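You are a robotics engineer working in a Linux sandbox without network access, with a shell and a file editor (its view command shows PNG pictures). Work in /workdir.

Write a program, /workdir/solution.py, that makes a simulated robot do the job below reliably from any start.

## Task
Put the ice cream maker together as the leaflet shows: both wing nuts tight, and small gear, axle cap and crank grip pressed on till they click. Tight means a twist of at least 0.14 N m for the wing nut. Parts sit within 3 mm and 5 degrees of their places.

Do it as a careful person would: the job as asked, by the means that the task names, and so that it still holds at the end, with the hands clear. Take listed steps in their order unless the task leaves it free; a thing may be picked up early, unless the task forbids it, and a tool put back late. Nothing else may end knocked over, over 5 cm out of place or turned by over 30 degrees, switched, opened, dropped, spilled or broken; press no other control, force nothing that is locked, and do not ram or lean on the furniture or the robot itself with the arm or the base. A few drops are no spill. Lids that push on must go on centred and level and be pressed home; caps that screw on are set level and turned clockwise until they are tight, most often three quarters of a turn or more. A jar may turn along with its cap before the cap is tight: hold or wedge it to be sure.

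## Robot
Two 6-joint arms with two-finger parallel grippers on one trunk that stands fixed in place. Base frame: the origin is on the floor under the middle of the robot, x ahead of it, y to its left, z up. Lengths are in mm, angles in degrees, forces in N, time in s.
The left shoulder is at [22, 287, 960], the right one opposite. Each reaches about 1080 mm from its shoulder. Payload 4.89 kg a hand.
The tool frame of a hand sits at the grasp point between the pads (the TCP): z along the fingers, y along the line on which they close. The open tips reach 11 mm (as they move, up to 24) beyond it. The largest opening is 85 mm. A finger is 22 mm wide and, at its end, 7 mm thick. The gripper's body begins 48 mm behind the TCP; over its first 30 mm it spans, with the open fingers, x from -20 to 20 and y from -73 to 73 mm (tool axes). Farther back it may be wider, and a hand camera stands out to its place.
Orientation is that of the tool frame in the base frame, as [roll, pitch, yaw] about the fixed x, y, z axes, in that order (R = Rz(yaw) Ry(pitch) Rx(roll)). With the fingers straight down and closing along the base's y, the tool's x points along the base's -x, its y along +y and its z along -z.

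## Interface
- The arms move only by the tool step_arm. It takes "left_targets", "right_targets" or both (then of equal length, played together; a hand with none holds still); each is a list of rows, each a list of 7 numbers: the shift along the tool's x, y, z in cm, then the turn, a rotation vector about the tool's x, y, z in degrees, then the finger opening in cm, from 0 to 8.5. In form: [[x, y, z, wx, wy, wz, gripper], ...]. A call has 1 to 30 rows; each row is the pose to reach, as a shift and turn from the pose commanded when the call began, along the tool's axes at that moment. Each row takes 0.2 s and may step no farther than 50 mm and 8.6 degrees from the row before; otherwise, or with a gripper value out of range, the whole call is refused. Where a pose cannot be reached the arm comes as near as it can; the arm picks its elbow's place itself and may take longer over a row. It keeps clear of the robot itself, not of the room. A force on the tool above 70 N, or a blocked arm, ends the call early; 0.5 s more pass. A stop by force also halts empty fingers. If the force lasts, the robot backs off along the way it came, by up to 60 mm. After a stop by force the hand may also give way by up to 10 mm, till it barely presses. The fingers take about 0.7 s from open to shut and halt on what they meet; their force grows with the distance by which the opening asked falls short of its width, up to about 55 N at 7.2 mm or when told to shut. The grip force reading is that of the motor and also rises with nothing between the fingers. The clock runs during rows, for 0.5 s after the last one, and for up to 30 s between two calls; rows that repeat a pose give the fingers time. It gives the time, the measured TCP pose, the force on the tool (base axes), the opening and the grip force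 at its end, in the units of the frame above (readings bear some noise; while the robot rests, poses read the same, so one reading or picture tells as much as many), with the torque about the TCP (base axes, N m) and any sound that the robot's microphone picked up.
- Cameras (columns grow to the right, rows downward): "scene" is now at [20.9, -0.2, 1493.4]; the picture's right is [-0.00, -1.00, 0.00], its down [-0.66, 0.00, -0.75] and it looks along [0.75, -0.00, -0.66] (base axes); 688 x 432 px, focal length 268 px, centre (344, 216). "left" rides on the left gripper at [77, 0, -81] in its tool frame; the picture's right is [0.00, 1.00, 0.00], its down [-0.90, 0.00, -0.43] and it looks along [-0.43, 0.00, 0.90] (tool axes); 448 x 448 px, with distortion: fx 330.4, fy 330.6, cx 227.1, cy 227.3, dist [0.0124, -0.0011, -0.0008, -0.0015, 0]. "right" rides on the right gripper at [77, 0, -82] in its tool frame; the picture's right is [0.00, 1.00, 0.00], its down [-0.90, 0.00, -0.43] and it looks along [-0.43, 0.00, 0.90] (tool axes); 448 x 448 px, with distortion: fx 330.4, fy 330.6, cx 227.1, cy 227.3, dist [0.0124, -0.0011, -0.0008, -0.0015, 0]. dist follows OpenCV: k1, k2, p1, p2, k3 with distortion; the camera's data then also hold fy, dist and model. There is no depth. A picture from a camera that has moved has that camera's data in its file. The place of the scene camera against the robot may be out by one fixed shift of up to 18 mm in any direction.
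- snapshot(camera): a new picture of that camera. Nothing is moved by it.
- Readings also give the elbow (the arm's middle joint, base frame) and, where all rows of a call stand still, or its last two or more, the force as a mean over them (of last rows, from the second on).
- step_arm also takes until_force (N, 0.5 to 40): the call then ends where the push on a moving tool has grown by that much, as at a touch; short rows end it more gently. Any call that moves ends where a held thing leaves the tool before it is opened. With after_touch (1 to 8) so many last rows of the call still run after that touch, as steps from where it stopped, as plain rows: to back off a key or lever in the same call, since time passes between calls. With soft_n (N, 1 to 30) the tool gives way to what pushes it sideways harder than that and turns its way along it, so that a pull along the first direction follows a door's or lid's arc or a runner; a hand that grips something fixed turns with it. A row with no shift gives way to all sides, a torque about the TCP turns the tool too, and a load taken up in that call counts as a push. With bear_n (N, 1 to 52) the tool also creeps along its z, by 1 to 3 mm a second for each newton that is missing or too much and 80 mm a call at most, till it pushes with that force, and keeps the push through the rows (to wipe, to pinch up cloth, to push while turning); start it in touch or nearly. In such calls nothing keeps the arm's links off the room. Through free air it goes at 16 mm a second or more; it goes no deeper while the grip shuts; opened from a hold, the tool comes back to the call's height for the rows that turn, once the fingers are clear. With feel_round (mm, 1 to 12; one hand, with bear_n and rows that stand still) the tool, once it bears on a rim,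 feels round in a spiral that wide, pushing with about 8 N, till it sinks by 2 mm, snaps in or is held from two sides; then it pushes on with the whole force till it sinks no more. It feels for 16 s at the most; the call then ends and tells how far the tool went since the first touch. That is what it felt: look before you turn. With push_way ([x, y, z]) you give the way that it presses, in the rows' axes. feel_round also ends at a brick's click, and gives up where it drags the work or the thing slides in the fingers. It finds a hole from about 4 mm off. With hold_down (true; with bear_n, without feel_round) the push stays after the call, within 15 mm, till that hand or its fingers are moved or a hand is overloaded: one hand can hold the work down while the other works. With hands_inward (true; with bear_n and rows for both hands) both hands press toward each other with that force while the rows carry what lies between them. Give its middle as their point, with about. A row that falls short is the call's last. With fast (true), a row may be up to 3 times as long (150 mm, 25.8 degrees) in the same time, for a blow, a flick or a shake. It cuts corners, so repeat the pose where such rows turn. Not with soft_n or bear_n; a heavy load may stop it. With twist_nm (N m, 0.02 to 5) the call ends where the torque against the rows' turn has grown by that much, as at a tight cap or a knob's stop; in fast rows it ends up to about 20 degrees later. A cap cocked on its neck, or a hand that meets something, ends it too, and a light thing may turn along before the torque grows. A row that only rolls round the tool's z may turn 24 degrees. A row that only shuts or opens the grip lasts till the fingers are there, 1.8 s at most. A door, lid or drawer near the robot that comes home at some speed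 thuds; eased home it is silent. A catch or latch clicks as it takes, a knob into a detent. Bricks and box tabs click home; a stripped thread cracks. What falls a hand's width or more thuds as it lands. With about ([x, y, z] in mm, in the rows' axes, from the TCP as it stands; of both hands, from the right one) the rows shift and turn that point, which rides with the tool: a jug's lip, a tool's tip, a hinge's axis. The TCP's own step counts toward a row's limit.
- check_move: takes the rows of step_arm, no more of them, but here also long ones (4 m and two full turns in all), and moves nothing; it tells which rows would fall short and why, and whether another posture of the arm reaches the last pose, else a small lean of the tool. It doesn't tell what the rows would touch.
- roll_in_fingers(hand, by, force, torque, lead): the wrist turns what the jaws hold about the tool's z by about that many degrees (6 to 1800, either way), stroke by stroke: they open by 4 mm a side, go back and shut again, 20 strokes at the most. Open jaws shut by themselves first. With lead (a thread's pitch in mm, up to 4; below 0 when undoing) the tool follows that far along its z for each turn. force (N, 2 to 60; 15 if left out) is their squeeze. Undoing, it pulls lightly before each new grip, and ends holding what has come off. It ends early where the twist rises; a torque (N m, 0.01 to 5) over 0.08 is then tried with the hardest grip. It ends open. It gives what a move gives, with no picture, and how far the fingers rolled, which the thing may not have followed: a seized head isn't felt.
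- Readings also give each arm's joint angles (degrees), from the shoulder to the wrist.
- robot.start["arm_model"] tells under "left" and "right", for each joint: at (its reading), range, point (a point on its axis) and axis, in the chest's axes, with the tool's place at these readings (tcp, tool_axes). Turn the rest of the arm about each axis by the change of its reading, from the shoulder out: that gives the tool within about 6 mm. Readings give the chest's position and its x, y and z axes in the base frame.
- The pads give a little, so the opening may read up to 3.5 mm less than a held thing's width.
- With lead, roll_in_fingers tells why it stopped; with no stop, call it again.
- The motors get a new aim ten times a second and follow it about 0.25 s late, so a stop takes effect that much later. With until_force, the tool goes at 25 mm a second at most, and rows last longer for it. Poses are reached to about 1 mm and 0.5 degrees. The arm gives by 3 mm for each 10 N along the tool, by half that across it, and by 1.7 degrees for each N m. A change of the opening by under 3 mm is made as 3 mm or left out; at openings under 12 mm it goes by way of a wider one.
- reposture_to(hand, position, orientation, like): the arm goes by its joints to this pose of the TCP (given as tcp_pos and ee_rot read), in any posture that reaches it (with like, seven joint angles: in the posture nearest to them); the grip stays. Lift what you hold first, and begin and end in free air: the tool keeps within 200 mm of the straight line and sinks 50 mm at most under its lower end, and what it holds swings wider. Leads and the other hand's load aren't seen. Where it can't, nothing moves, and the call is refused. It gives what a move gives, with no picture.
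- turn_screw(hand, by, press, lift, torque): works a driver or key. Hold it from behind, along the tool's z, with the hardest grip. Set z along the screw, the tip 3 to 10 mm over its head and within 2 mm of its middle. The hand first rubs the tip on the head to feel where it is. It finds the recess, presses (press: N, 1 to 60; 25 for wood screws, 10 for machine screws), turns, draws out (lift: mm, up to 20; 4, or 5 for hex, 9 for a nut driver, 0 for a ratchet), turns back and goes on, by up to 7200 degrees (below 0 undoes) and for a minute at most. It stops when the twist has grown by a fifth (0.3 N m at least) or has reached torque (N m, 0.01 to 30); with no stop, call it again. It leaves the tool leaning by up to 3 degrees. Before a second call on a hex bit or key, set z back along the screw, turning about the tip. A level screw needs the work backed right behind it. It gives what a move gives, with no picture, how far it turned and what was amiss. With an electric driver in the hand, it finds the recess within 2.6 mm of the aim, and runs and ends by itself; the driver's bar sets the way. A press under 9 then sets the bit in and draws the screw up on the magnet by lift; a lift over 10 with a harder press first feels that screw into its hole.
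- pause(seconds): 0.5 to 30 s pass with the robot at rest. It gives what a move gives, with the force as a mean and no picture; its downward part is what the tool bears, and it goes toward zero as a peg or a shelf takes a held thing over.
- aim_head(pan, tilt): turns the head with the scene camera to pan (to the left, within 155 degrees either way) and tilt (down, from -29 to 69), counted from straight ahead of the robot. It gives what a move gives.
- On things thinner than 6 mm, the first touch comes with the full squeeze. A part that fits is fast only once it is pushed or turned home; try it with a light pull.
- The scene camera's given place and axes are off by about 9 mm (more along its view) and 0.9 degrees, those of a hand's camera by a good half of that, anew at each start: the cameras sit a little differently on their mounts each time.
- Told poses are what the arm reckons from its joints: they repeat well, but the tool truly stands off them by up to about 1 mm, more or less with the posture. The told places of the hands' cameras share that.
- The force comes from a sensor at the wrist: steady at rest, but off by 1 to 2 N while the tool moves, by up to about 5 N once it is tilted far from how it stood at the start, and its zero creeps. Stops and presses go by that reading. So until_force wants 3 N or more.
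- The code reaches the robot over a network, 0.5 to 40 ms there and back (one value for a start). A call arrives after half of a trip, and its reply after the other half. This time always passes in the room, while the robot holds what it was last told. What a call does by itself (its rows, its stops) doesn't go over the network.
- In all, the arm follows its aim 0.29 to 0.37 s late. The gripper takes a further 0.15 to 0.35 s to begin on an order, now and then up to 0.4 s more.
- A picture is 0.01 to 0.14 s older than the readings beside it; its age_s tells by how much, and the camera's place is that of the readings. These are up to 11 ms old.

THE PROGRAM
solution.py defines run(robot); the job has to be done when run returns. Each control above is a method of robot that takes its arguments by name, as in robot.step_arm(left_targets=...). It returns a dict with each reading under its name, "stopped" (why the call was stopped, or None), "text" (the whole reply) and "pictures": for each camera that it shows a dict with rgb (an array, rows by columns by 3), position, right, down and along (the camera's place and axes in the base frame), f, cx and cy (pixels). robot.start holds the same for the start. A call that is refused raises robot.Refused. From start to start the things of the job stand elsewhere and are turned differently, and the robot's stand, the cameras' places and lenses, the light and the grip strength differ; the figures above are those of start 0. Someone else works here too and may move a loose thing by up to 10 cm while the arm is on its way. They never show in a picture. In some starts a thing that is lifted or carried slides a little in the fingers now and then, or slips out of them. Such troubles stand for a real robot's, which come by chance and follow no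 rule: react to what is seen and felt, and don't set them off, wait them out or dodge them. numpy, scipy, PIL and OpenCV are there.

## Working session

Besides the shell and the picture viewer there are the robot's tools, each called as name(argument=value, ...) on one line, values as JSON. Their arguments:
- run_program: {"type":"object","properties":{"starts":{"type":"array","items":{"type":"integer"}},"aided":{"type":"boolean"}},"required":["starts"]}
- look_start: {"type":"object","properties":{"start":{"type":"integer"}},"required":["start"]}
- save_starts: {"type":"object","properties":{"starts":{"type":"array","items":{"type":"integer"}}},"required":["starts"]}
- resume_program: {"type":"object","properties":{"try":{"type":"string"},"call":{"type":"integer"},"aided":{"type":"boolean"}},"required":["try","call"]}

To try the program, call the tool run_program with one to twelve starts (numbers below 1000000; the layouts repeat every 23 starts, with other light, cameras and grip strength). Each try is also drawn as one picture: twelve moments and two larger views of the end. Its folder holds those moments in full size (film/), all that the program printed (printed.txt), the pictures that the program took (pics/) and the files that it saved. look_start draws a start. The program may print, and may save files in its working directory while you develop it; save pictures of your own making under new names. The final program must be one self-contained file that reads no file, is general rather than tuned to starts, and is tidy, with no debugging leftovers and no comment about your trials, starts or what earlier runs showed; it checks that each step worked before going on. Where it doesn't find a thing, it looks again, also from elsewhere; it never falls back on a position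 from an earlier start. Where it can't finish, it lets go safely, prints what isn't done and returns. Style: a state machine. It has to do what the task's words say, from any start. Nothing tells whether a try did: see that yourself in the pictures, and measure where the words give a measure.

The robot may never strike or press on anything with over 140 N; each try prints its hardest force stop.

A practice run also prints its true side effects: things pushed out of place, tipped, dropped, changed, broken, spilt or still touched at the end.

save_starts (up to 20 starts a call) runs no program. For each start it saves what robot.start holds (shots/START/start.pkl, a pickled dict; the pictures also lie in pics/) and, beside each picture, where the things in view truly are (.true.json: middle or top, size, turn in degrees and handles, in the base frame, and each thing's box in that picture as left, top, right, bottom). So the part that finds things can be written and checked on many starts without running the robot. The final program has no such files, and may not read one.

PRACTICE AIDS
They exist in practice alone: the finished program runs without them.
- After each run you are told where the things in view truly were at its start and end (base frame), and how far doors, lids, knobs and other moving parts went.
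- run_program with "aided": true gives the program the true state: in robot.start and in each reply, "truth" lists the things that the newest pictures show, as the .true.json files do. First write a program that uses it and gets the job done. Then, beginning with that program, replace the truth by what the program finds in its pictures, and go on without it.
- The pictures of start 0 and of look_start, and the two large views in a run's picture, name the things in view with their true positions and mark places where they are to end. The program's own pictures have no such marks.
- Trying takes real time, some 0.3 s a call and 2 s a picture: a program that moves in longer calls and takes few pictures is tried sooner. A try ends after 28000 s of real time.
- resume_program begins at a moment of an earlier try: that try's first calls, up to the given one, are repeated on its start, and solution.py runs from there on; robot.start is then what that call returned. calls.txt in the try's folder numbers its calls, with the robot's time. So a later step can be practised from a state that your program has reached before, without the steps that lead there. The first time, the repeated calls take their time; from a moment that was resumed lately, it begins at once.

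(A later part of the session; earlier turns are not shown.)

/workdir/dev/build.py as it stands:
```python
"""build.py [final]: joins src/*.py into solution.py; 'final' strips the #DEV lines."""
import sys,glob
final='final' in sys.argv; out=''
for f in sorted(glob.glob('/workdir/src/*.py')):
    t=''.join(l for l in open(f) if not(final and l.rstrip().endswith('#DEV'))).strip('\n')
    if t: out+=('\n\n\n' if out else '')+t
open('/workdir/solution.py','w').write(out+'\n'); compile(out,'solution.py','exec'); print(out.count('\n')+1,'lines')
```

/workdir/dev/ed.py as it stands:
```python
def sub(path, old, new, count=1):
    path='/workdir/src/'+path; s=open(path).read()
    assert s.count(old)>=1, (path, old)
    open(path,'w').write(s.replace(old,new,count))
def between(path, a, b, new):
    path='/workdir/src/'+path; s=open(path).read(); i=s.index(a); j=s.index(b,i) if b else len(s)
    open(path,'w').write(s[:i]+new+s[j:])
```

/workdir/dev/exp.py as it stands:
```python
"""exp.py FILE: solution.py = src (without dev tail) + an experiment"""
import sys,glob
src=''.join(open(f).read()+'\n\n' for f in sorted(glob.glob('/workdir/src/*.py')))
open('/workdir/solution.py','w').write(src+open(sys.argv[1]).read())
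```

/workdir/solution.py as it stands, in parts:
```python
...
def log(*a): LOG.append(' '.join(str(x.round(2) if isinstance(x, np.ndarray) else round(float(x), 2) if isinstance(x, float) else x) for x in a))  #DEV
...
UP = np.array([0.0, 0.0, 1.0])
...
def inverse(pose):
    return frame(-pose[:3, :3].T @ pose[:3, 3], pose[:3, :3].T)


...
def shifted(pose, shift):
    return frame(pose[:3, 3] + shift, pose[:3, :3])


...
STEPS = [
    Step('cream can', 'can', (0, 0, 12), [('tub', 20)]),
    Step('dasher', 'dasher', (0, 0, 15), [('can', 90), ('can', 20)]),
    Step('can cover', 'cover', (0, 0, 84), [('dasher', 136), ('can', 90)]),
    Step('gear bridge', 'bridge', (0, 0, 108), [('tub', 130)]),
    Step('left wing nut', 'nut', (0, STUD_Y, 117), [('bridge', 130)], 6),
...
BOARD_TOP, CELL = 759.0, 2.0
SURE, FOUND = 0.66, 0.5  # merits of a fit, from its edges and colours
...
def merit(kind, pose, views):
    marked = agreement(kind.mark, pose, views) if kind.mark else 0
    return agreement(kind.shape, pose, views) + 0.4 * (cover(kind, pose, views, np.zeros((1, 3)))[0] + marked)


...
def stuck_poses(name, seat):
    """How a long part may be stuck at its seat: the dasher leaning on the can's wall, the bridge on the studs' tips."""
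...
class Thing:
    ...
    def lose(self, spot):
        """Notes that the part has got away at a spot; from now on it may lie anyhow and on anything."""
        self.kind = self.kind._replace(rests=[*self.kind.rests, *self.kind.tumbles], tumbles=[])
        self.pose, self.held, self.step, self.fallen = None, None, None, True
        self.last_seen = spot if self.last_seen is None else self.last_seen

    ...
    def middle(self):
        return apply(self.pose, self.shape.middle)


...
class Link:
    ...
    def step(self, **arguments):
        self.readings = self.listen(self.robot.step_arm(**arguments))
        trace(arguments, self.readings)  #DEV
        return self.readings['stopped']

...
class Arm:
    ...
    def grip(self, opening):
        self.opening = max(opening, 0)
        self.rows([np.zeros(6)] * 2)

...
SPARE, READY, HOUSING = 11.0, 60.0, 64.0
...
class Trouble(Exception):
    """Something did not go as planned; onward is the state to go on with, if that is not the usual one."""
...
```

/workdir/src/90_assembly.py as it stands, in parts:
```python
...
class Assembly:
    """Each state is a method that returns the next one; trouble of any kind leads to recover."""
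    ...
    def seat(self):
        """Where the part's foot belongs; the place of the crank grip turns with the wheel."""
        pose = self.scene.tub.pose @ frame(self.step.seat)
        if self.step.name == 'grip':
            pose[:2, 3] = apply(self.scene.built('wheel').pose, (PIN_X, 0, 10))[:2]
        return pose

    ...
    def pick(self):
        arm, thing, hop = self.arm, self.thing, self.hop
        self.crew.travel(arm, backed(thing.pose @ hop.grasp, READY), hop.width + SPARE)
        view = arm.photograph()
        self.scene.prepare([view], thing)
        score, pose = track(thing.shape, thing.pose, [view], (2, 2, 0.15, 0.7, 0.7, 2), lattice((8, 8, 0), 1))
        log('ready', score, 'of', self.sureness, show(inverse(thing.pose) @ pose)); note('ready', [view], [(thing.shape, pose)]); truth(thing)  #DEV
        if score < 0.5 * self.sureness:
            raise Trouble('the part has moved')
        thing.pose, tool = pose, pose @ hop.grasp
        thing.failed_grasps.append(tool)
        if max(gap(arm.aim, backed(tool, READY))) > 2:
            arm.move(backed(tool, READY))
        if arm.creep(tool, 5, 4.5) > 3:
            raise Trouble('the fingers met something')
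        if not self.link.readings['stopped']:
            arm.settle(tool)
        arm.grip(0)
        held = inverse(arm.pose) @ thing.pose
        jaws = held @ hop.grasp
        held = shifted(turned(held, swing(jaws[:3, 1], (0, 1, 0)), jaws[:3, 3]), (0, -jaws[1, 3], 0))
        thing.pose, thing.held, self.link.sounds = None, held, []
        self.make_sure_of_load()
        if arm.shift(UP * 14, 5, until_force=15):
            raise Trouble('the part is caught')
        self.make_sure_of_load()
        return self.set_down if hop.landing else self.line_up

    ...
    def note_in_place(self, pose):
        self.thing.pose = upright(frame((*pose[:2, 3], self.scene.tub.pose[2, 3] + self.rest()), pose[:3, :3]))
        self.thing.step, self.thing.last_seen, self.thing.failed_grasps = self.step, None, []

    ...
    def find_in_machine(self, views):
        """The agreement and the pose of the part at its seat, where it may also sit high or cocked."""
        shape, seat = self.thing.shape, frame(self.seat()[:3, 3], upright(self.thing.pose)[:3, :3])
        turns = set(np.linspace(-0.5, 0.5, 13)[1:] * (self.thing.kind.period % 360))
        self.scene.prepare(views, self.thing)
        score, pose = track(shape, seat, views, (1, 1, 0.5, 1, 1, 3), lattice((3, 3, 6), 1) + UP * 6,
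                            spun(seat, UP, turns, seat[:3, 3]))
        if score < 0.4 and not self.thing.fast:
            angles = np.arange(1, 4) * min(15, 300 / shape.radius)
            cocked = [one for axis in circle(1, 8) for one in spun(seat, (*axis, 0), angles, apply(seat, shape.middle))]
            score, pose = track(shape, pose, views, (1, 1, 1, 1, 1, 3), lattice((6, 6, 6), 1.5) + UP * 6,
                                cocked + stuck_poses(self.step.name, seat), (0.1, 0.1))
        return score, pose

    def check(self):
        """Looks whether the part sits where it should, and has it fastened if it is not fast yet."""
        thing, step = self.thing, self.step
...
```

```bash
cd /workdir && python3 - <<'EOF'
exec(open('dev/ed.py').read())
sub('90_assembly.py','''                                cocked + stuck_poses(self.step.name, seat), (0.1, 0.1))
        return score, pose
''','''                                cocked + stuck_poses(self.step.name, seat), (0.1, 0.1))
        if self.step.name == 'cover' and merit(self.thing.kind, pose, views) < SURE:
            return 0, pose  # the open can's rim has the cover's outline, but not its colour
        return score, pose
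''')
sub('90_assembly.py','''        arm.grip(0)
        held = inverse(arm.pose) @ thing.pose
''','''        arm.grip(0)
        if thing.middle[2] > BOARD_TOP + 85 and arm.width < 0.6 * hop.width:
            arm.grip(hop.width + SPARE)
            thing.lose(thing.middle)
            raise Trouble('the fingers found at most a bare shaft of the machine')
        held = inverse(arm.pose) @ thing.pose
''')
EOF
cat > dev/x9.py <<'EOF'
MOST_SETBACKS = 5
STEPS[:] = [s for s in STEPS[:8] if s.name not in ('nut', 'bush')]
_plan, _n = Assembly.plan, Counter()
def plan(self):
    name = self.step.name
    if name not in ('cover', 'spacer') or _n[name]:
        return _plan(self)
    _n[name] += 1
    log('INJECT', name)
    if name == 'cover':
        self.note_in_place(self.seat())
        return self.check
    self.thing.pose, self.sureness = shifted(self.seat(), UP * 6), 0.0
    return _plan(self)
Assembly.plan = plan
EOF
python3 dev/exp.py dev/x9.py && python3 -c "import ast;ast.parse(open('solution.py').read())"
```

```text
(no output)
```

run_program(starts=[326,333], aided=true)

```text
start 326: the program ran to its end; ended at 567 s after 285 calls; force stops 0; side effects: none; picture: runs/063_start326/film.png
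truly, at the start (base frame, mm): cream can middle [837.0, 172.0, 798.0], turned 26.0 degrees; dasher middle [725.0, 170.0, 820.0], turned -90.0 degrees; can cover middle [870.0, 290.0, 770.0], turned -90.0 degrees; gear bridge middle [861.0, -230.0, 786.0], turned -90.0 degrees; flanged bush middle [791.0, 411.0, 767.0], turned 78.0 degrees; wheel spacer middle [882.0, 378.0, 763.0], turned 116.0 degrees; crank wheel middle [715.0, -180.0, 774.0], turned -90.0 degrees; wing nut middle [728.0, 88.0, 766.0], turned -145.0 degrees; wing nut middle [644.0, 173.0, 768.0], turned -49.0 degrees; small gear middle [833.0, -382.0, 764.0], turned -162.0 degrees; axle cap middle [680.0, -285.0, 767.0], turned -90.0 degrees; crank grip middle [700.0, -329.0, 770.0], turned 176.0 degrees; ice cream maker work board middle [790.0, 0.0, 774.0], turned -90.0 degrees; ice cream maker tub middle [840.0, 0.0, 824.0], turned -90.0 degrees
truly, at the end (base frame, mm): cream can middle [840.0, 0.0, 810.0], turned 66.0 degrees; dasher middle [840.0, -1.0, 835.0], turned 90.0 degrees; can cover middle [840.0, -1.0, 854.0], turned -2.0 degrees; gear bridge middle [862.0, 0.0, 886.0], turned -90.0 degrees; flanged bush middle [791.0, 411.0, 767.0], turned 78.0 degrees; wheel spacer middle [898.0, 0.0, 880.0], turned -168.0 degrees; crank wheel middle [715.0, -180.0, 774.0], turned -90.0 degrees; wing nut middle [644.0, 173.0, 768.0], turned -49.0 degrees; small gear middle [833.0, -382.0, 764.0], turned -161.0 degrees; axle cap middle [680.0, -285.0, 767.0], turned -90.0 degrees; crank grip middle [700.0, -334.0, 770.0], turned -106.0 degrees
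truly, parts that move: kitchen scale tare button slides from 0 (shut) to 2 (open) mm: -0 at the start, -0 to -0 on the way, -0 at the end
Setback (can cover): the part is not in the machine
Setback (wheel spacer): the fingers found at most a bare shaft of the machine
Setback (wheel spacer): the part is not where it was
The ice cream maker is put together.

start 333: the program ran to its end; ended at 712 s after 347 calls; force stops 0; side effects: none; picture: runs/063_start333/film.png
truly, at the start (base frame, mm): cream can middle [920.0, 220.0, 798.0], turned -90.0 degrees; dasher middle [775.0, 220.0, 820.0], turned -90.0 degrees; can cover middle [912.0, 444.0, 770.0], turned -161.0 degrees; gear bridge middle [911.0, -180.0, 786.0], turned -90.0 degrees; flanged bush middle [924.0, 335.0, 767.0], turned -174.0 degrees; wheel spacer middle [819.0, 374.0, 763.0], turned -173.0 degrees; crank wheel middle [785.0, -120.0, 774.0], turned 78.0 degrees; wing nut middle [809.0, 235.0, 766.0], turned 36.0 degrees; wing nut middle [745.0, 450.0, 766.0], turned -4.0 degrees; small gear middle [821.0, -265.0, 764.0], turned -123.0 degrees; axle cap middle [721.0, -272.0, 767.0], turned -90.0 degrees; crank grip middle [768.0, -294.0, 770.0], turned 148.0 degrees; ice cream maker work board middle [840.0, 50.0, 774.0], turned -90.0 degrees; ice cream maker tub middle [890.0, 50.0, 824.0], turned -90.0 degrees
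truly, at the end (base frame, mm): cream can middle [890.0, 49.0, 810.0], turned -46.0 degrees; dasher middle [890.0, 49.0, 835.0], turned 89.0 degrees; can cover middle [889.0, 48.0, 854.0], turned -143.0 degrees; gear bridge middle [912.0, 50.0, 886.0], turned -90.0 degrees; flanged bush middle [924.0, 335.0, 767.0], turned -174.0 degrees; wheel spacer middle [948.0, 49.0, 880.0], turned -67.0 degrees; crank wheel middle [785.0, -120.0, 774.0], turned 78.0 degrees; small gear middle [821.0, -265.0, 764.0], turned -123.0 degrees; axle cap middle [721.0, -272.0, 767.0], turned -90.0 degrees; crank grip middle [771.0, -289.0, 770.0], turned 70.0 degrees
truly, parts that move: kitchen scale tare button slides from 0 (shut) to 2 (open) mm: -0 at the start, -0 to -0 on the way, -0 at the end
Setback (cream can): the part has moved
Setback (cream can): the part is not where it was
Setback (can cover): the part is not in the machine
Setback (wheel spacer): the fingers found at most a bare shaft of the machine
Setback (wheel spacer): no grasp suits the part
Setback (wheel spacer): the part is not where it was
The ice cream maker is put together.
```

```bash
cd /workdir && python3 dev/build.py final && python3 dev/lint.py; cp solution.py dev/keep/final_064.py && rm -rf dev/keep/src_064 && cp -r src dev/keep/src_064 && diff dev/keep/final_058.py solution.py; wc -l solution.py; awk 'length>120' solution.py | wc -l
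```

```text
2141 lines
773,776c773,780
< def leanings(seat):
<     """The poses in which the dasher leans in the can, the top of its blade on the wall."""
<     return [seat @ frame(rotation=turn(UP, yaw)) @ frame((17 - 61 * tipped[0, 2], 0, 0), tipped)
<             for yaw in range(0, 360, 10) for tilt in range(6, 38, 4) for tipped in [turn((0, 1, 0), tilt)]]
---
> def stuck_poses(name, seat):
>     """How a long part may be stuck at its seat: the dasher leaning on the can's wall, the bridge on the studs' tips."""
>     if name == 'dasher':
>         return [seat @ frame(rotation=turn(UP, yaw)) @ frame((17 - 61 * tipped[0, 2], 0, 0), tipped)
>                 for yaw in range(0, 360, 10) for tilt in range(6, 38, 4) for tipped in [turn((0, 1, 0), tilt)]]
>     if name == 'bridge':
>         return [seat @ frame(UP * 12, turn((0, 1, 0), tilt)) for tilt in range(-40, 41, 4)]
>     return []
798c802
<         self.step, self.fast, self.done, self.fallen = None, False, False, False
---
>         self.step, self.fast, self.done, self.fallen, self.allowance = None, False, False, False, frame()
805a810,815
>     def allow_for(self, miss):
>         """Has the part aimed a little against the way in which it has narrowly missed its seat."""
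>         aside, twist = miss[:3, 3] * (1, 1, 0), heading(miss[:3, 0])
>         if np.linalg.norm(aside) < 8 and abs(twist) < 6:
>             self.allowance = self.allowance @ frame(-aside / 6, turn(UP, -twist / 6))
> 
1767a1778,1781
>         if thing.middle[2] > BOARD_TOP + 85 and arm.width < 0.6 * hop.width:
>             arm.grip(hop.width + SPARE)
>             thing.lose(thing.middle)
>             raise Trouble('the fingers found at most a bare shaft of the machine')
1855c1869
<         return frame((*spot[:2], tub[2, 3] + height), tub[:3, :3] @ turn(UP, spin))
---
>         return frame((*spot[:2], tub[2, 3] + height), tub[:3, :3] @ turn(UP, spin)) @ self.thing.allowance
2043,2045c2057,2060
<             cocked += leanings(seat) if self.step.name == 'dasher' else []
<             score, pose = track(shape, pose, views, (1, 1, 1, 1, 1, 3), lattice((6, 6, 6), 1.5) + UP * 6, cocked,
<                                 (0.1, 0.1))
---
>             score, pose = track(shape, pose, views, (1, 1, 1, 1, 1, 3), lattice((6, 6, 6), 1.5) + UP * 6,
>                                 cocked + stuck_poses(self.step.name, seat), (0.1, 0.1))
>         if self.step.name == 'cover' and merit(self.thing.kind, pose, views) < SURE:
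>             return 0, pose  # the open can's rim has the cover's outline, but not its colour
2069a2085,2086
>             if step.name == 'bridge':
>                 thing.allow_for(inverse(self.seat()) @ pose)
2141 solution.py
0
```

run_program(starts=[336,337,338,339,340,341,342,343,344,345,346,347])

```text
start 336: the program ran to its end; ended at 1216 s after 552 calls; force stops 0; side effects: none; picture: runs/064_start336/film.png
truly, at the start (base frame, mm): cream can middle [870.0, 270.0, 798.0], turned -90.0 degrees; dasher middle [725.0, 270.0, 820.0], turned -90.0 degrees; can cover middle [846.0, 401.0, 770.0], turned 92.0 degrees; gear bridge middle [896.0, -142.0, 786.0], turned -76.0 degrees; flanged bush middle [835.0, 478.0, 767.0], turned 86.0 degrees; wheel spacer middle [759.0, 417.0, 763.0], turned 139.0 degrees; crank wheel middle [688.0, -155.0, 774.0], turned 114.0 degrees; wing nut middle [729.0, 344.0, 766.0], turned 71.0 degrees; wing nut middle [628.0, 328.0, 760.0], turned 144.0 degrees; small gear middle [778.0, -266.0, 764.0], turned -33.0 degrees; axle cap middle [736.0, 155.0, 767.0], turned -20.0 degrees; crank grip middle [710.0, -255.0, 777.0], turned -90.0 degrees; ice cream maker work board middle [790.0, 100.0, 774.0], turned -90.0 degrees; ice cream maker tub middle [840.0, 100.0, 824.0], turned -90.0 degrees
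truly, at the end (base frame, mm): cream can middle [839.0, 100.0, 810.0], turned -72.0 degrees; dasher middle [840.0, 100.0, 835.0], turned 91.0 degrees; can cover middle [840.0, 100.0, 854.0], turned 93.0 degrees; gear bridge middle [861.0, 100.0, 886.0], turned -89.0 degrees; flanged bush middle [840.0, 100.0, 876.0], turned 54.0 degrees; crank wheel middle [896.0, 101.0, 900.0], turned -89.0 degrees; wing nut middle [839.0, 174.0, 885.0], turned 57.0 degrees; wing nut middle [841.0, 27.0, 885.0], turned -76.0 degrees; small gear middle [840.0, 100.0, 890.0], turned -125.0 degrees; axle cap middle [896.0, 101.0, 904.0], turned -19.0 degrees; crank grip middle [927.0, 102.0, 913.0], turned -65.0 degrees
truly, parts that move: kitchen scale tare button slides from 0 (shut) to 2 (open) mm: -0 at the start, -0 to -0 on the way, -0 at the end
Setback (gear bridge): the part has slipped out of the hand
The left wing nut has borne 0.29 N m.
The right wing nut has borne 0.26 N m.
Setback (flanged bush): the part has slipped out of the hand
The ice cream maker is put together.

start 337: the program ran to its end; ended at 1194 s after 540 calls; force stops 0; side effects: none; picture: runs/064_start337/film.png
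truly, at the start (base frame, mm): cream can middle [950.0, 277.0, 798.0], turned 11.0 degrees; dasher middle [775.0, 270.0, 820.0], turned -90.0 degrees; can cover middle [945.0, 408.0, 770.0], turned 154.0 degrees; gear bridge middle [940.0, -155.0, 786.0], turned 107.0 degrees; flanged bush middle [847.0, 393.0, 767.0], turned -76.0 degrees; wheel spacer middle [773.0, 440.0, 763.0], turned 25.0 degrees; crank wheel middle [765.0, -80.0, 774.0], turned -90.0 degrees; wing nut middle [836.0, 220.0, 766.0], turned -39.0 degrees; wing nut middle [701.0, 424.0, 766.0], turned -114.0 degrees; small gear middle [883.0, -265.0, 764.0], turned 84.0 degrees; axle cap middle [716.0, -160.0, 767.0], turned 81.0 degrees; crank grip middle [773.0, -184.0, 770.0], turned -43.0 degrees
truly, at the end (base frame, mm): cream can middle [890.0, 99.0, 810.0], turned -2.0 degrees; dasher middle [890.0, 98.0, 835.0], turned 90.0 degrees; can cover middle [891.0, 98.0, 854.0], turned 149.0 degrees; gear bridge middle [912.0, 98.0, 886.0], turned -90.0 degrees; flanged bush middle [891.0, 98.0, 876.0], turned 20.0 degrees; crank wheel middle [947.0, 98.0, 900.0], turned -93.0 degrees; wing nut middle [890.0, 172.0, 885.0], turned -71.0 degrees; wing nut middle [890.0, 25.0, 885.0], turned 166.0 degrees; small gear middle [890.0, 99.0, 890.0], turned 19.0 degrees; axle cap middle [947.0, 98.0, 904.0], turned 179.0 degrees; crank grip middle [978.0, 96.0, 913.0], turned 131.0 degrees
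truly, parts that move: salad spinner crank turns from 0 (shut) to 360 (open) degrees: 0 at the start, 0 to 0 on the way, 0 at the end; kitchen scale tare button slides from 0 (shut) to 2 (open) mm: -0 at the start, -0 to -0 on the way, -0 at the end
The left wing nut has borne 0.27 N m.
The right wing nut has borne 0.25 N m.
The ice cream maker is put together.

start 338: the program ran to its end; ended at 1177 s after 532 calls; force stops 0; side effects: none; picture: runs/064_start338/film.png
truly, at the start (base frame, mm): cream can middle [926.0, 116.0, 798.0], turned 75.0 degrees; dasher middle [725.0, 120.0, 820.0], turned -90.0 degrees; can cover middle [898.0, 232.0, 770.0], turned 96.0 degrees; gear bridge middle [863.0, -388.0, 783.0], turned 129.0 degrees; flanged bush middle [792.0, 217.0, 767.0], turned -180.0 degrees; wheel spacer middle [878.0, 313.0, 763.0], turned 66.0 degrees; crank wheel middle [764.0, -200.0, 774.0], turned 163.0 degrees; wing nut middle [760.0, 89.0, 766.0], turned 76.0 degrees; wing nut middle [648.0, 341.0, 766.0], turned -179.0 degrees; small gear middle [784.0, -418.0, 764.0], turned -26.0 degrees; axle cap middle [680.0, -335.0, 767.0], turned -90.0 degrees; crank grip middle [727.0, -340.0, 770.0], turned -124.0 degrees
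truly, at the end (base frame, mm): cream can middle [841.0, -52.0, 810.0], turned 62.0 degrees; dasher middle [841.0, -52.0, 835.0], turned 89.0 degrees; can cover middle [842.0, -52.0, 854.0], turned 137.0 degrees; gear bridge middle [863.0, -52.0, 886.0], turned -91.0 degrees; flanged bush middle [841.0, -52.0, 876.0], turned -64.0 degrees; wheel spacer middle [898.0, -53.0, 880.0], turned 124.0 degrees; crank wheel middle [898.0, -53.0, 900.0], turned -93.0 degrees; wing nut middle [840.0, -125.0, 885.0], turned 19.0 degrees; wing nut middle [842.0, 22.0, 885.0], turned 127.0 degrees; small gear middle [841.0, -52.0, 890.0], turned -19.0 degrees; crank grip middle [929.0, -55.0, 913.0], turned -61.0 degrees
truly, parts that move: kitchen scale tare button slides from 0 (shut) to 2 (open) mm: -0 at the start, -0 to -0 on the way, -0 at the end
Setback (left wing nut): the part has slipped out of the hand
The left wing nut has borne 0.27 N m.
The right wing nut has borne 0.26 N m.
The ice cream maker is put together.

start 339: the program ran to its end; ended at 1153 s after 546 calls; force stops 0; side effects: none; picture: runs/064_start339/film.png
truly, at the start (base frame, mm): cream can middle [833.0, 86.0, 798.0], turned 54.0 degrees; dasher middle [725.0, 70.0, 820.0], turned -90.0 degrees; can cover middle [842.0, 227.0, 770.0], turned -6.0 degrees; gear bridge middle [928.0, -392.0, 781.0], turned -108.0 degrees; flanged bush middle [747.0, 335.0, 758.0], turned -24.0 degrees; wheel spacer middle [801.0, 307.0, 763.0], turned -173.0 degrees; crank wheel middle [697.0, -211.0, 774.0], turned 178.0 degrees; wing nut middle [954.0, 203.0, 757.0], turned 61.0 degrees; wing nut middle [661.0, 220.0, 766.0], turned -95.0 degrees; small gear middle [781.0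, -432.0, 764.0], turned 49.0 degrees; axle cap middle [670.0, -374.0, 767.0], turned -41.0 degrees; crank grip middle [680.0, -458.0, 770.0], turned 31.0 degrees; ice cream maker work board middle [790.0, -100.0, 774.0], turned -90.0 degrees; ice cream maker tub middle [840.0, -100.0, 824.0], turned -90.0 degrees
truly, at the end (base frame, mm): cream can middle [842.0, -99.0, 810.0], turned 40.0 degrees; dasher middle [842.0, -99.0, 835.0], turned 90.0 degrees; can cover middle [842.0, -99.0, 854.0], turned 96.0 degrees; gear bridge middle [863.0, -99.0, 886.0], turned -91.0 degrees; flanged bush middle [842.0, -99.0, 876.0], turned 18.0 degrees; wheel spacer middle [898.0, -99.0, 880.0], turned -100.0 degrees; crank wheel middle [898.0, -100.0, 900.0], turned -93.0 degrees; wing nut middle [841.0, -173.0, 885.0], turned 74.0 degrees; wing nut middle [842.0, -26.0, 885.0], turned -30.0 degrees; small gear middle [842.0, -99.0, 890.0], turned 54.0 degrees; axle cap middle [899.0, -100.0, 904.0], turned -40.0 degrees; crank grip middle [929.0, -101.0, 913.0], turned 108.0 degrees
truly, parts that move: kitchen scale tare button slides from 0 (shut) to 2 (open) mm: -0 at the start, -0 to -0 on the way, -0 at the end
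The left wing nut has borne 0.26 N m.
The right wing nut has borne 0.25 N m.
The ice cream maker is put together.

start 340: the program ran to its end; ended at 1242 s after 540 calls; force stops 1, the hardest at 70 N; side effects: none; picture: runs/064_start340/film.png
truly, at the start (base frame, mm): cream can middle [854.0, 265.0, 798.0], turned 12.0 degrees; dasher middle [725.0, 270.0, 820.0], turned -90.0 degrees; can cover middle [896.0, 487.0, 770.0], turned -48.0 degrees; gear bridge middle [890.0, -191.0, 783.0], turned -35.0 degrees; flanged bush middle [737.0, 502.0, 767.0], turned -64.0 degrees; wheel spacer middle [738.0, 416.0, 763.0], turned 159.0 degrees; crank wheel middle [681.0, 14.0, 774.0], turned 147.0 degrees; wing nut middle [678.0, 242.0, 766.0], turned -59.0 degrees; wing nut middle [642.0, 285.0, 768.0], turned -180.0 degrees; small gear middle [743.0, -277.0, 764.0], turned -148.0 degrees; axle cap middle [662.0, -94.0, 767.0], turned 45.0 degrees; crank grip middle [788.0, -43.0, 770.0], turned -43.0 degrees; ice cream maker work board middle [790.0, 100.0, 774.0], turned -90.0 degrees; ice cream maker tub middle [840.0, 100.0, 824.0], turned -90.0 degrees
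truly, at the end (base frame, mm): cream can middle [841.0, 102.0, 810.0], turned 49.0 degrees; dasher middle [842.0, 102.0, 835.0], turned 88.0 degrees; can cover middle [842.0, 102.0, 854.0], turned -61.0 degrees; gear bridge middle [863.0, 102.0, 886.0], turned -92.0 degrees; flanged bush middle [842.0, 103.0, 876.0], turned -62.0 degrees; crank wheel middle [898.0, 101.0, 900.0], turned -92.0 degrees; wing nut middle [843.0, 175.0, 885.0], turned -101.0 degrees; wing nut middle [839.0, 28.0, 885.0], turned 77.0 degrees; small gear middle [842.0, 103.0, 890.0], turned 88.0 degrees; axle cap middle [898.0, 101.0, 904.0], turned 49.0 degrees; crank grip middle [929.0, 100.0, 913.0], turned -163.0 degrees
Setback (gear bridge): the part has slipped out of the hand
The left wing nut has borne 0.25 N m.
The right wing nut has borne 0.31 N m.
Setback (crank grip): the part has slipped out of the hand
The ice cream maker is put together.

start 341: the program ran to its end; ended at 1073 s after 496 calls; force stops 0; side effects: none; picture: runs/064_start341/film.png
truly, at the start (base frame, mm): cream can middle [841.0, 171.0, 798.0], turned 7.0 degrees; dasher middle [725.0, 170.0, 820.0], turned -90.0 degrees; can cover middle [794.0, 397.0, 770.0], turned 106.0 degrees; gear bridge middle [867.0, -203.0, 786.0], turned -110.0 degrees; flanged bush middle [873.0, 274.0, 767.0], turned 81.0 degrees; wheel spacer middle [713.0, 395.0, 763.0], turned -3.0 degrees; crank wheel middle [682.0, -222.0, 774.0], turned -40.0 degrees; wing nut middle [688.0, 303.0, 766.0], turned -8.0 degrees; wing nut middle [658.0, 399.0, 766.0], turned -132.0 degrees; small gear middle [812.0, -346.0, 764.0], turned -169.0 degrees; axle cap middle [668.0, -317.0, 767.0], turned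 -145.0 degrees; crank grip middle [726.0, -110.0, 770.0], turned -90.0 degrees
truly, at the end (base frame, mm): cream can middle [839.0, -1.0, 810.0], turned 65.0 degrees; dasher middle [840.0, 0.0, 835.0], turned 90.0 degrees; can cover middle [840.0, -1.0, 854.0], turned -158.0 degrees; gear bridge middle [861.0, -1.0, 886.0], turned -91.0 degrees; flanged bush middle [840.0, 0.0, 876.0], turned 179.0 degrees; wheel spacer middle [896.0, -1.0, 880.0], turned 116.0 degrees; crank wheel middle [896.0, -1.0, 900.0], turned -93.0 degrees; wing nut middle [839.0, -74.0, 885.0], turned 33.0 degrees; wing nut middle [840.0, 73.0, 885.0], turned 42.0 degrees; small gear middle [840.0, 0.0, 890.0], turned 90.0 degrees; axle cap middle [897.0, -1.0, 904.0], turned 65.0 degrees; crank grip middle [927.0, -3.0, 913.0], turned -105.0 degrees
truly, parts that move: kitchen scale tare button slides from 0 (shut) to 2 (open) mm: -0 at the start, -0 to -0 on the way, -0 at the end
The left wing nut has borne 0.25 N m.
The right wing nut has borne 0.27 N m.
The ice cream maker is put together.

start 342: the program ran to its end; ended at 2072 s after 948 calls; force stops 0; side effects: none; picture: runs/064_start342/film.png
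truly, at the start (base frame, mm): cream can middle [923.0, 104.0, 798.0], turned 169.0 degrees; dasher middle [725.0, 120.0, 820.0], turned -90.0 degrees; can cover middle [869.0, 349.0, 770.0], turned -81.0 degrees; gear bridge middle [859.0, -270.0, 783.0], turned 93.0 degrees; flanged bush middle [744.0, 216.0, 767.0], turned 51.0 degrees; wheel spacer middle [739.0, 329.0, 763.0], turned -22.0 degrees; crank wheel middle [687.0, -225.0, 774.0], turned 106.0 degrees; wing nut middle [856.0, 194.0, 766.0], turned 84.0 degrees; wing nut middle [671.0, 282.0, 766.0], turned -56.0 degrees; small gear middle [831.0, -412.0, 764.0], turned 36.0 degrees; axle cap middle [680.0, -335.0, 767.0], turned -90.0 degrees; crank grip middle [685.0, -393.0, 770.0], turned 93.0 degrees; ice cream maker work board middle [790.0, -50.0, 774.0], turned -90.0 degrees; ice cream maker tub middle [840.0, -50.0, 824.0], turned -90.0 degrees
truly, at the end (base frame, mm): cream can middle [841.0, -51.0, 810.0], turned 162.0 degrees; can cover middle [842.0, -51.0, 854.0], turned -19.0 degrees; gear bridge middle [863.0, -51.0, 886.0], turned -90.0 degrees; crank wheel middle [899.0, -51.0, 900.0], turned -91.0 degrees; small gear middle [842.0, -51.0, 890.0], turned 54.0 degrees; axle cap middle [680.0, -335.0, 767.0], turned -90.0 degrees; crank grip middle [690.0, -393.0, 770.0], turned 15.0 degrees
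truly, parts that move: kitchen scale tare button slides from 0 (shut) to 2 (open) mm: -0 at the start, -0 to -0 on the way, -0 at the end
Setback (can cover): the part has slipped out of the hand
The left wing nut has borne 0.25 N m.
The right wing nut has borne 0.25 N m.
Setback (axle cap): the part is not where it was
Setback (axle cap): something is missing
Setback (axle cap): something is missing
Setback (axle cap): the part is not where it was
Setback (axle cap): no grasp suits the part
Setback (axle cap): something is missing
Setback (axle cap): something is missing
Setback (axle cap): the part is not where it was
Setback (axle cap): something is missing
Setback (axle cap): something is missing
Setback (axle cap): no grasp suits the part
Setback (axle cap): something is missing
Not done: axle cap, crank grip.

start 343: the program ran to its end; ended at 1188 s after 564 calls; force stops 0; side effects: none; picture: runs/064_start343/film.png
truly, at the start (base frame, mm): cream can middle [886.0, 168.0, 798.0], turned 109.0 degrees; dasher middle [775.0, 170.0, 820.0], turned -90.0 degrees; can cover middle [890.0, 307.0, 770.0], turned 75.0 degrees; gear bridge middle [944.0, -263.0, 785.0], turned 112.0 degrees; flanged bush middle [785.0, 307.0, 767.0], turned -54.0 degrees; wheel spacer middle [828.0, 419.0, 763.0], turned -46.0 degrees; crank wheel middle [780.0, -153.0, 774.0], turned -5.0 degrees; wing nut middle [759.0, 237.0, 766.0], turned 28.0 degrees; wing nut middle [696.0, 316.0, 766.0], turned -179.0 degrees; small gear middle [854.0, -364.0, 764.0], turned -158.0 degrees; axle cap middle [719.0, -230.0, 767.0], turned -108.0 degrees; crank grip middle [916.0, -114.0, 770.0], turned -13.0 degrees
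truly, at the end (base frame, mm): cream can middle [892.0, -2.0, 810.0], turned 162.0 degrees; dasher middle [893.0, -3.0, 835.0], turned -91.0 degrees; can cover middle [893.0, -3.0, 854.0], turned 130.0 degrees; gear bridge middle [914.0, -3.0, 886.0], turned -91.0 degrees; flanged bush middle [893.0, -3.0, 876.0], turned 62.0 degrees; crank wheel middle [949.0, -4.0, 900.0], turned -91.0 degrees; wing nut middle [893.0, 71.0, 885.0], turned -137.0 degrees; wing nut middle [891.0, -76.0, 885.0], turned -80.0 degrees; small gear middle [893.0, -3.0, 890.0], turned 89.0 degrees; axle cap middle [949.0, -4.0, 904.0], turned 103.0 degrees; crank grip middle [980.0, -4.0, 913.0], turned -146.0 degrees
The left wing nut has borne 0.25 N m.
The right wing nut has borne 0.28 N m.
Setback (crank grip): the part did not click
The ice cream maker is put together.

start 344: the program ran to its end; ended at 1177 s after 526 calls; force stops 0; side effects: none; picture: runs/064_start344/film.png
truly, at the start (base frame, mm): cream can middle [870.0, 270.0, 798.0], turned -90.0 degrees; dasher middle [725.0, 270.0, 820.0], turned -90.0 degrees; can cover middle [865.0, 424.0, 770.0], turned -70.0 degrees; gear bridge middle [802.0, -219.0, 785.0], turned 54.0 degrees; flanged bush middle [760.0, 469.0, 767.0], turned -5.0 degrees; wheel spacer middle [857.0, 507.0, 763.0], turned 82.0 degrees; crank wheel middle [749.0, -51.0, 774.0], turned 2.0 degrees; wing nut middle [699.0, 411.0, 766.0], turned 86.0 degrees; wing nut middle [621.0, 337.0, 756.0], turned -73.0 degrees; small gear middle [744.0, -190.0, 764.0], turned -89.0 degrees; axle cap middle [668.0, -158.0, 767.0], turned -157.0 degrees; crank grip middle [731.0, 26.0, 770.0], turned -158.0 degrees; ice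 cream maker tub middle [840.0, 100.0, 824.0], turned -90.0 degrees; ice cream maker work board middle [790.0, 100.0, 774.0], turned -90.0 degrees
truly, at the end (base frame, mm): cream can middle [841.0, 98.0, 810.0], turned -76.0 degrees; dasher middle [842.0, 98.0, 835.0], turned 88.0 degrees; can cover middle [842.0, 98.0, 854.0], turned -79.0 degrees; gear bridge middle [863.0, 97.0, 886.0], turned -92.0 degrees; flanged bush middle [842.0, 98.0, 876.0], turned -9.0 degrees; crank wheel middle [898.0, 96.0, 900.0], turned -92.0 degrees; wing nut middle [843.0, 171.0, 885.0], turned -101.0 degrees; wing nut middle [839.0, 24.0, 885.0], turned -29.0 degrees; small gear middle [842.0, 98.0, 890.0], turned -92.0 degrees; axle cap middle [898.0, 96.0, 904.0], turned -13.0 degrees; crank grip middle [929.0, 95.0, 913.0], turned -110.0 degrees
truly, parts that move: kitchen scale tare button slides from 0 (shut) to 2 (open) mm: -0 at the start, -0 to -0 on the way, -0 at the end
The left wing nut has borne 0.25 N m.
The right wing nut has borne 0.25 N m.
The ice cream maker is put together.

start 345: the program ran to its end; ended at 1116 s after 551 calls; force stops 0; side effects: none; picture: runs/064_start345/film.png
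truly, at the start (base frame, mm): cream can middle [835.0, 101.0, 798.0], turned 164.0 degrees; dasher middle [725.0, 120.0, 820.0], turned -90.0 degrees; can cover middle [903.0, 271.0, 770.0], turned 144.0 degrees; gear bridge middle [934.0, -296.0, 781.0], turned -104.0 degrees; flanged bush middle [807.0, 339.0, 767.0], turned -130.0 degrees; wheel spacer middle [760.0, 231.0, 763.0], turned -124.0 degrees; crank wheel middle [730.0, -208.0, 774.0], turned 116.0 degrees; wing nut middle [963.0, 86.0, 757.0], turned -134.0 degrees; wing nut middle [671.0, 358.0, 766.0], turned 107.0 degrees; small gear middle [776.0, -403.0, 764.0], turned -1.0 degrees; axle cap middle [676.0, -308.0, 767.0], turned -26.0 degrees; crank grip middle [729.0, -388.0, 770.0], turned -91.0 degrees; ice cream maker tub middle [840.0, -50.0, 824.0], turned -90.0 degrees; ice cream maker work board middle [790.0, -50.0, 774.0], turned -90.0 degrees
truly, at the end (base frame, mm): cream can middle [840.0, -51.0, 810.0], turned -155.0 degrees; dasher middle [841.0, -52.0, 835.0], turned 82.0 degrees; can cover middle [841.0, -51.0, 854.0], turned -178.0 degrees; gear bridge middle [862.0, -52.0, 886.0], turned -90.0 degrees; flanged bush middle [841.0, -51.0, 876.0], turned -28.0 degrees; wheel spacer middle [897.0, -52.0, 880.0], turned -79.0 degrees; crank wheel middle [897.0, -51.0, 900.0], turned -90.0 degrees; wing nut middle [841.0, -125.0, 885.0], turned 49.0 degrees; wing nut middle [840.0, 22.0, 885.0], turned -27.0 degrees; small gear middle [841.0, -52.0, 890.0], turned 19.0 degrees; axle cap middle [897.0, -51.0, 904.0], turned -168.0 degrees; crank grip middle [928.0, -51.0, 913.0], turned -61.0 degrees
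truly, parts that move: kitchen scale tare button slides from 0 (shut) to 2 (open) mm: -0 at the start, -0 to -0 on the way, -0 at the end
The left wing nut has borne 0.41 N m.
The right wing nut has borne 0.24 N m.
The ice cream maker is put together.

start 346: the program ran to its end; ended at 1038 s after 502 calls; force stops 0; side effects: none; picture: runs/064_start346/film.png
truly, at the start (base frame, mm): cream can middle [811.0, 177.0, 798.0], turned 73.0 degrees; dasher middle [725.0, 170.0, 820.0], turned -90.0 degrees; can cover middle [718.0, 411.0, 770.0], turned 102.0 degrees; gear bridge middle [890.0, -309.0, 782.0], turned -33.0 degrees; flanged bush middle [869.0, 402.0, 767.0], turned -23.0 degrees; wheel spacer middle [742.0, 280.0, 763.0], turned -176.0 degrees; crank wheel middle [690.0, -46.0, 774.0], turned 83.0 degrees; wing nut middle [693.0, 74.0, 766.0], turned -154.0 degrees; wing nut middle [651.0, 323.0, 766.0], turned -54.0 degrees; small gear middle [745.0, -290.0, 764.0], turned -90.0 degrees; axle cap middle [680.0, -285.0, 767.0], turned -90.0 degrees; crank grip middle [734.0, -227.0, 770.0], turned -55.0 degrees; ice cream maker tub middle [840.0, 0.0, 824.0], turned -90.0 degrees; ice cream maker work board middle [790.0, 0.0, 774.0], turned -90.0 degrees
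truly, at the end (base frame, mm): cream can middle [840.0, 6.0, 810.0], turned 161.0 degrees; dasher middle [840.0, 6.0, 835.0], turned 87.0 degrees; can cover middle [840.0, 6.0, 854.0], turned -165.0 degrees; gear bridge middle [861.0, 5.0, 886.0], turned -90.0 degrees; flanged bush middle [840.0, 6.0, 876.0], turned 57.0 degrees; crank wheel middle [896.0, 6.0, 900.0], turned -89.0 degrees; wing nut middle [839.0, 79.0, 885.0], turned 55.0 degrees; wing nut middle [840.0, -68.0, 885.0], turned 49.0 degrees; small gear middle [840.0, 6.0, 890.0], turned 162.0 degrees; axle cap middle [897.0, 6.0, 904.0], turned 142.0 degrees; crank grip middle [927.0, 6.0, 913.0], turned -123.0 degrees
truly, parts that move: kitchen scale tare button slides from 0 (shut) to 2 (open) mm: -0 at the start, -0 to -0 on the way, -0 at the end
The left wing nut has borne 0.29 N m.
The right wing nut has borne 0.25 N m.
The ice cream maker is put together.

start 347: the program ran to its end; ended at 1182 s after 540 calls; force stops 0; side effects: none; picture: runs/064_start347/film.png
truly, at the start (base frame, mm): cream can middle [920.0, 70.0, 798.0], turned -90.0 degrees; dasher middle [775.0, 70.0, 820.0], turned -90.0 degrees; can cover middle [920.0, 190.0, 770.0], turned -90.0 degrees; gear bridge middle [931.0, -354.0, 786.0], turned 103.0 degrees; flanged bush middle [897.0, 278.0, 767.0], turned -171.0 degrees; wheel spacer middle [800.0, 315.0, 763.0], turned 24.0 degrees; crank wheel middle [765.0, -280.0, 774.0], turned -90.0 degrees; wing nut middle [730.0, 109.0, 766.0], turned -151.0 degrees; wing nut middle [664.0, 291.0, 756.0], turned 34.0 degrees; small gear middle [812.0, -361.0, 764.0], turned -62.0 degrees; axle cap middle [730.0, -385.0, 767.0],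 turned -90.0 degrees; crank grip middle [760.0, -455.0, 777.0], turned -90.0 degrees; ice cream maker work board middle [840.0, -100.0, 774.0], turned -90.0 degrees; ice cream maker tub middle [890.0, -100.0, 824.0], turned -90.0 degrees
truly, at the end (base frame, mm): cream can middle [894.0, -97.0, 810.0], turned -68.0 degrees; dasher middle [894.0, -97.0, 835.0], turned -91.0 degrees; can cover middle [895.0, -97.0, 854.0], turned -61.0 degrees; gear bridge middle [915.0, -98.0, 886.0], turned -92.0 degrees; flanged bush middle [895.0, -97.0, 876.0], turned -128.0 degrees; wheel spacer middle [950.0, -99.0, 880.0], turned 20.0 degrees; crank wheel middle [950.0, -99.0, 900.0], turned -90.0 degrees; wing nut middle [896.0, -24.0, 885.0], turned -23.0 degrees; wing nut middle [892.0, -171.0, 885.0], turned 96.0 degrees; small gear middle [894.0, -97.0, 890.0], turned -164.0 degrees; crank grip middle [981.0, -99.0, 913.0], turned 164.0 degrees
truly, parts that move: kitchen scale tare button slides from 0 (shut) to 2 (open) mm: -0 at the start, -0 to -0 on the way, -0 at the end
The left wing nut has borne 0.30 N m.
The right wing nut has borne 0.26 N m.
The ice cream maker is put together.
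```

```bash
cd /workdir && cmp solution.py dev/keep/final_064.py && echo same; cat dev/ends.py | head -20; python3 dev/ends.py '064*'
```

```text
same
"""ends.py GLOB: the last two hand pictures of each try -> /tmp/e.png"""
import sys,glob,os
from PIL import Image, ImageDraw
runs=sorted(glob.glob('/workdir/runs/'+sys.argv[1])); S=300; C=6
im=Image.new('RGB',(S*C,S*((2*len(runs)+C-1)//C)))
for i,r in enumerate(runs):
    ps=sorted(glob.glob(r+'/pics/*.png'),key=lambda p:int(os.path.basename(p).split('_')[0]))[-2:]
    for j,p in enumerate(ps):
        t=Image.open(p).convert('RGB').rotate(180).crop((54,54,394,394)).resize((S,S),Image.LANCZOS); ImageDraw.Draw(t).text((3,3),r[-3:],fill='yellow')
        k=2*i+j; im.paste(t,(k%C*S,k//C*S))
im.save('/tmp/e.png')
```

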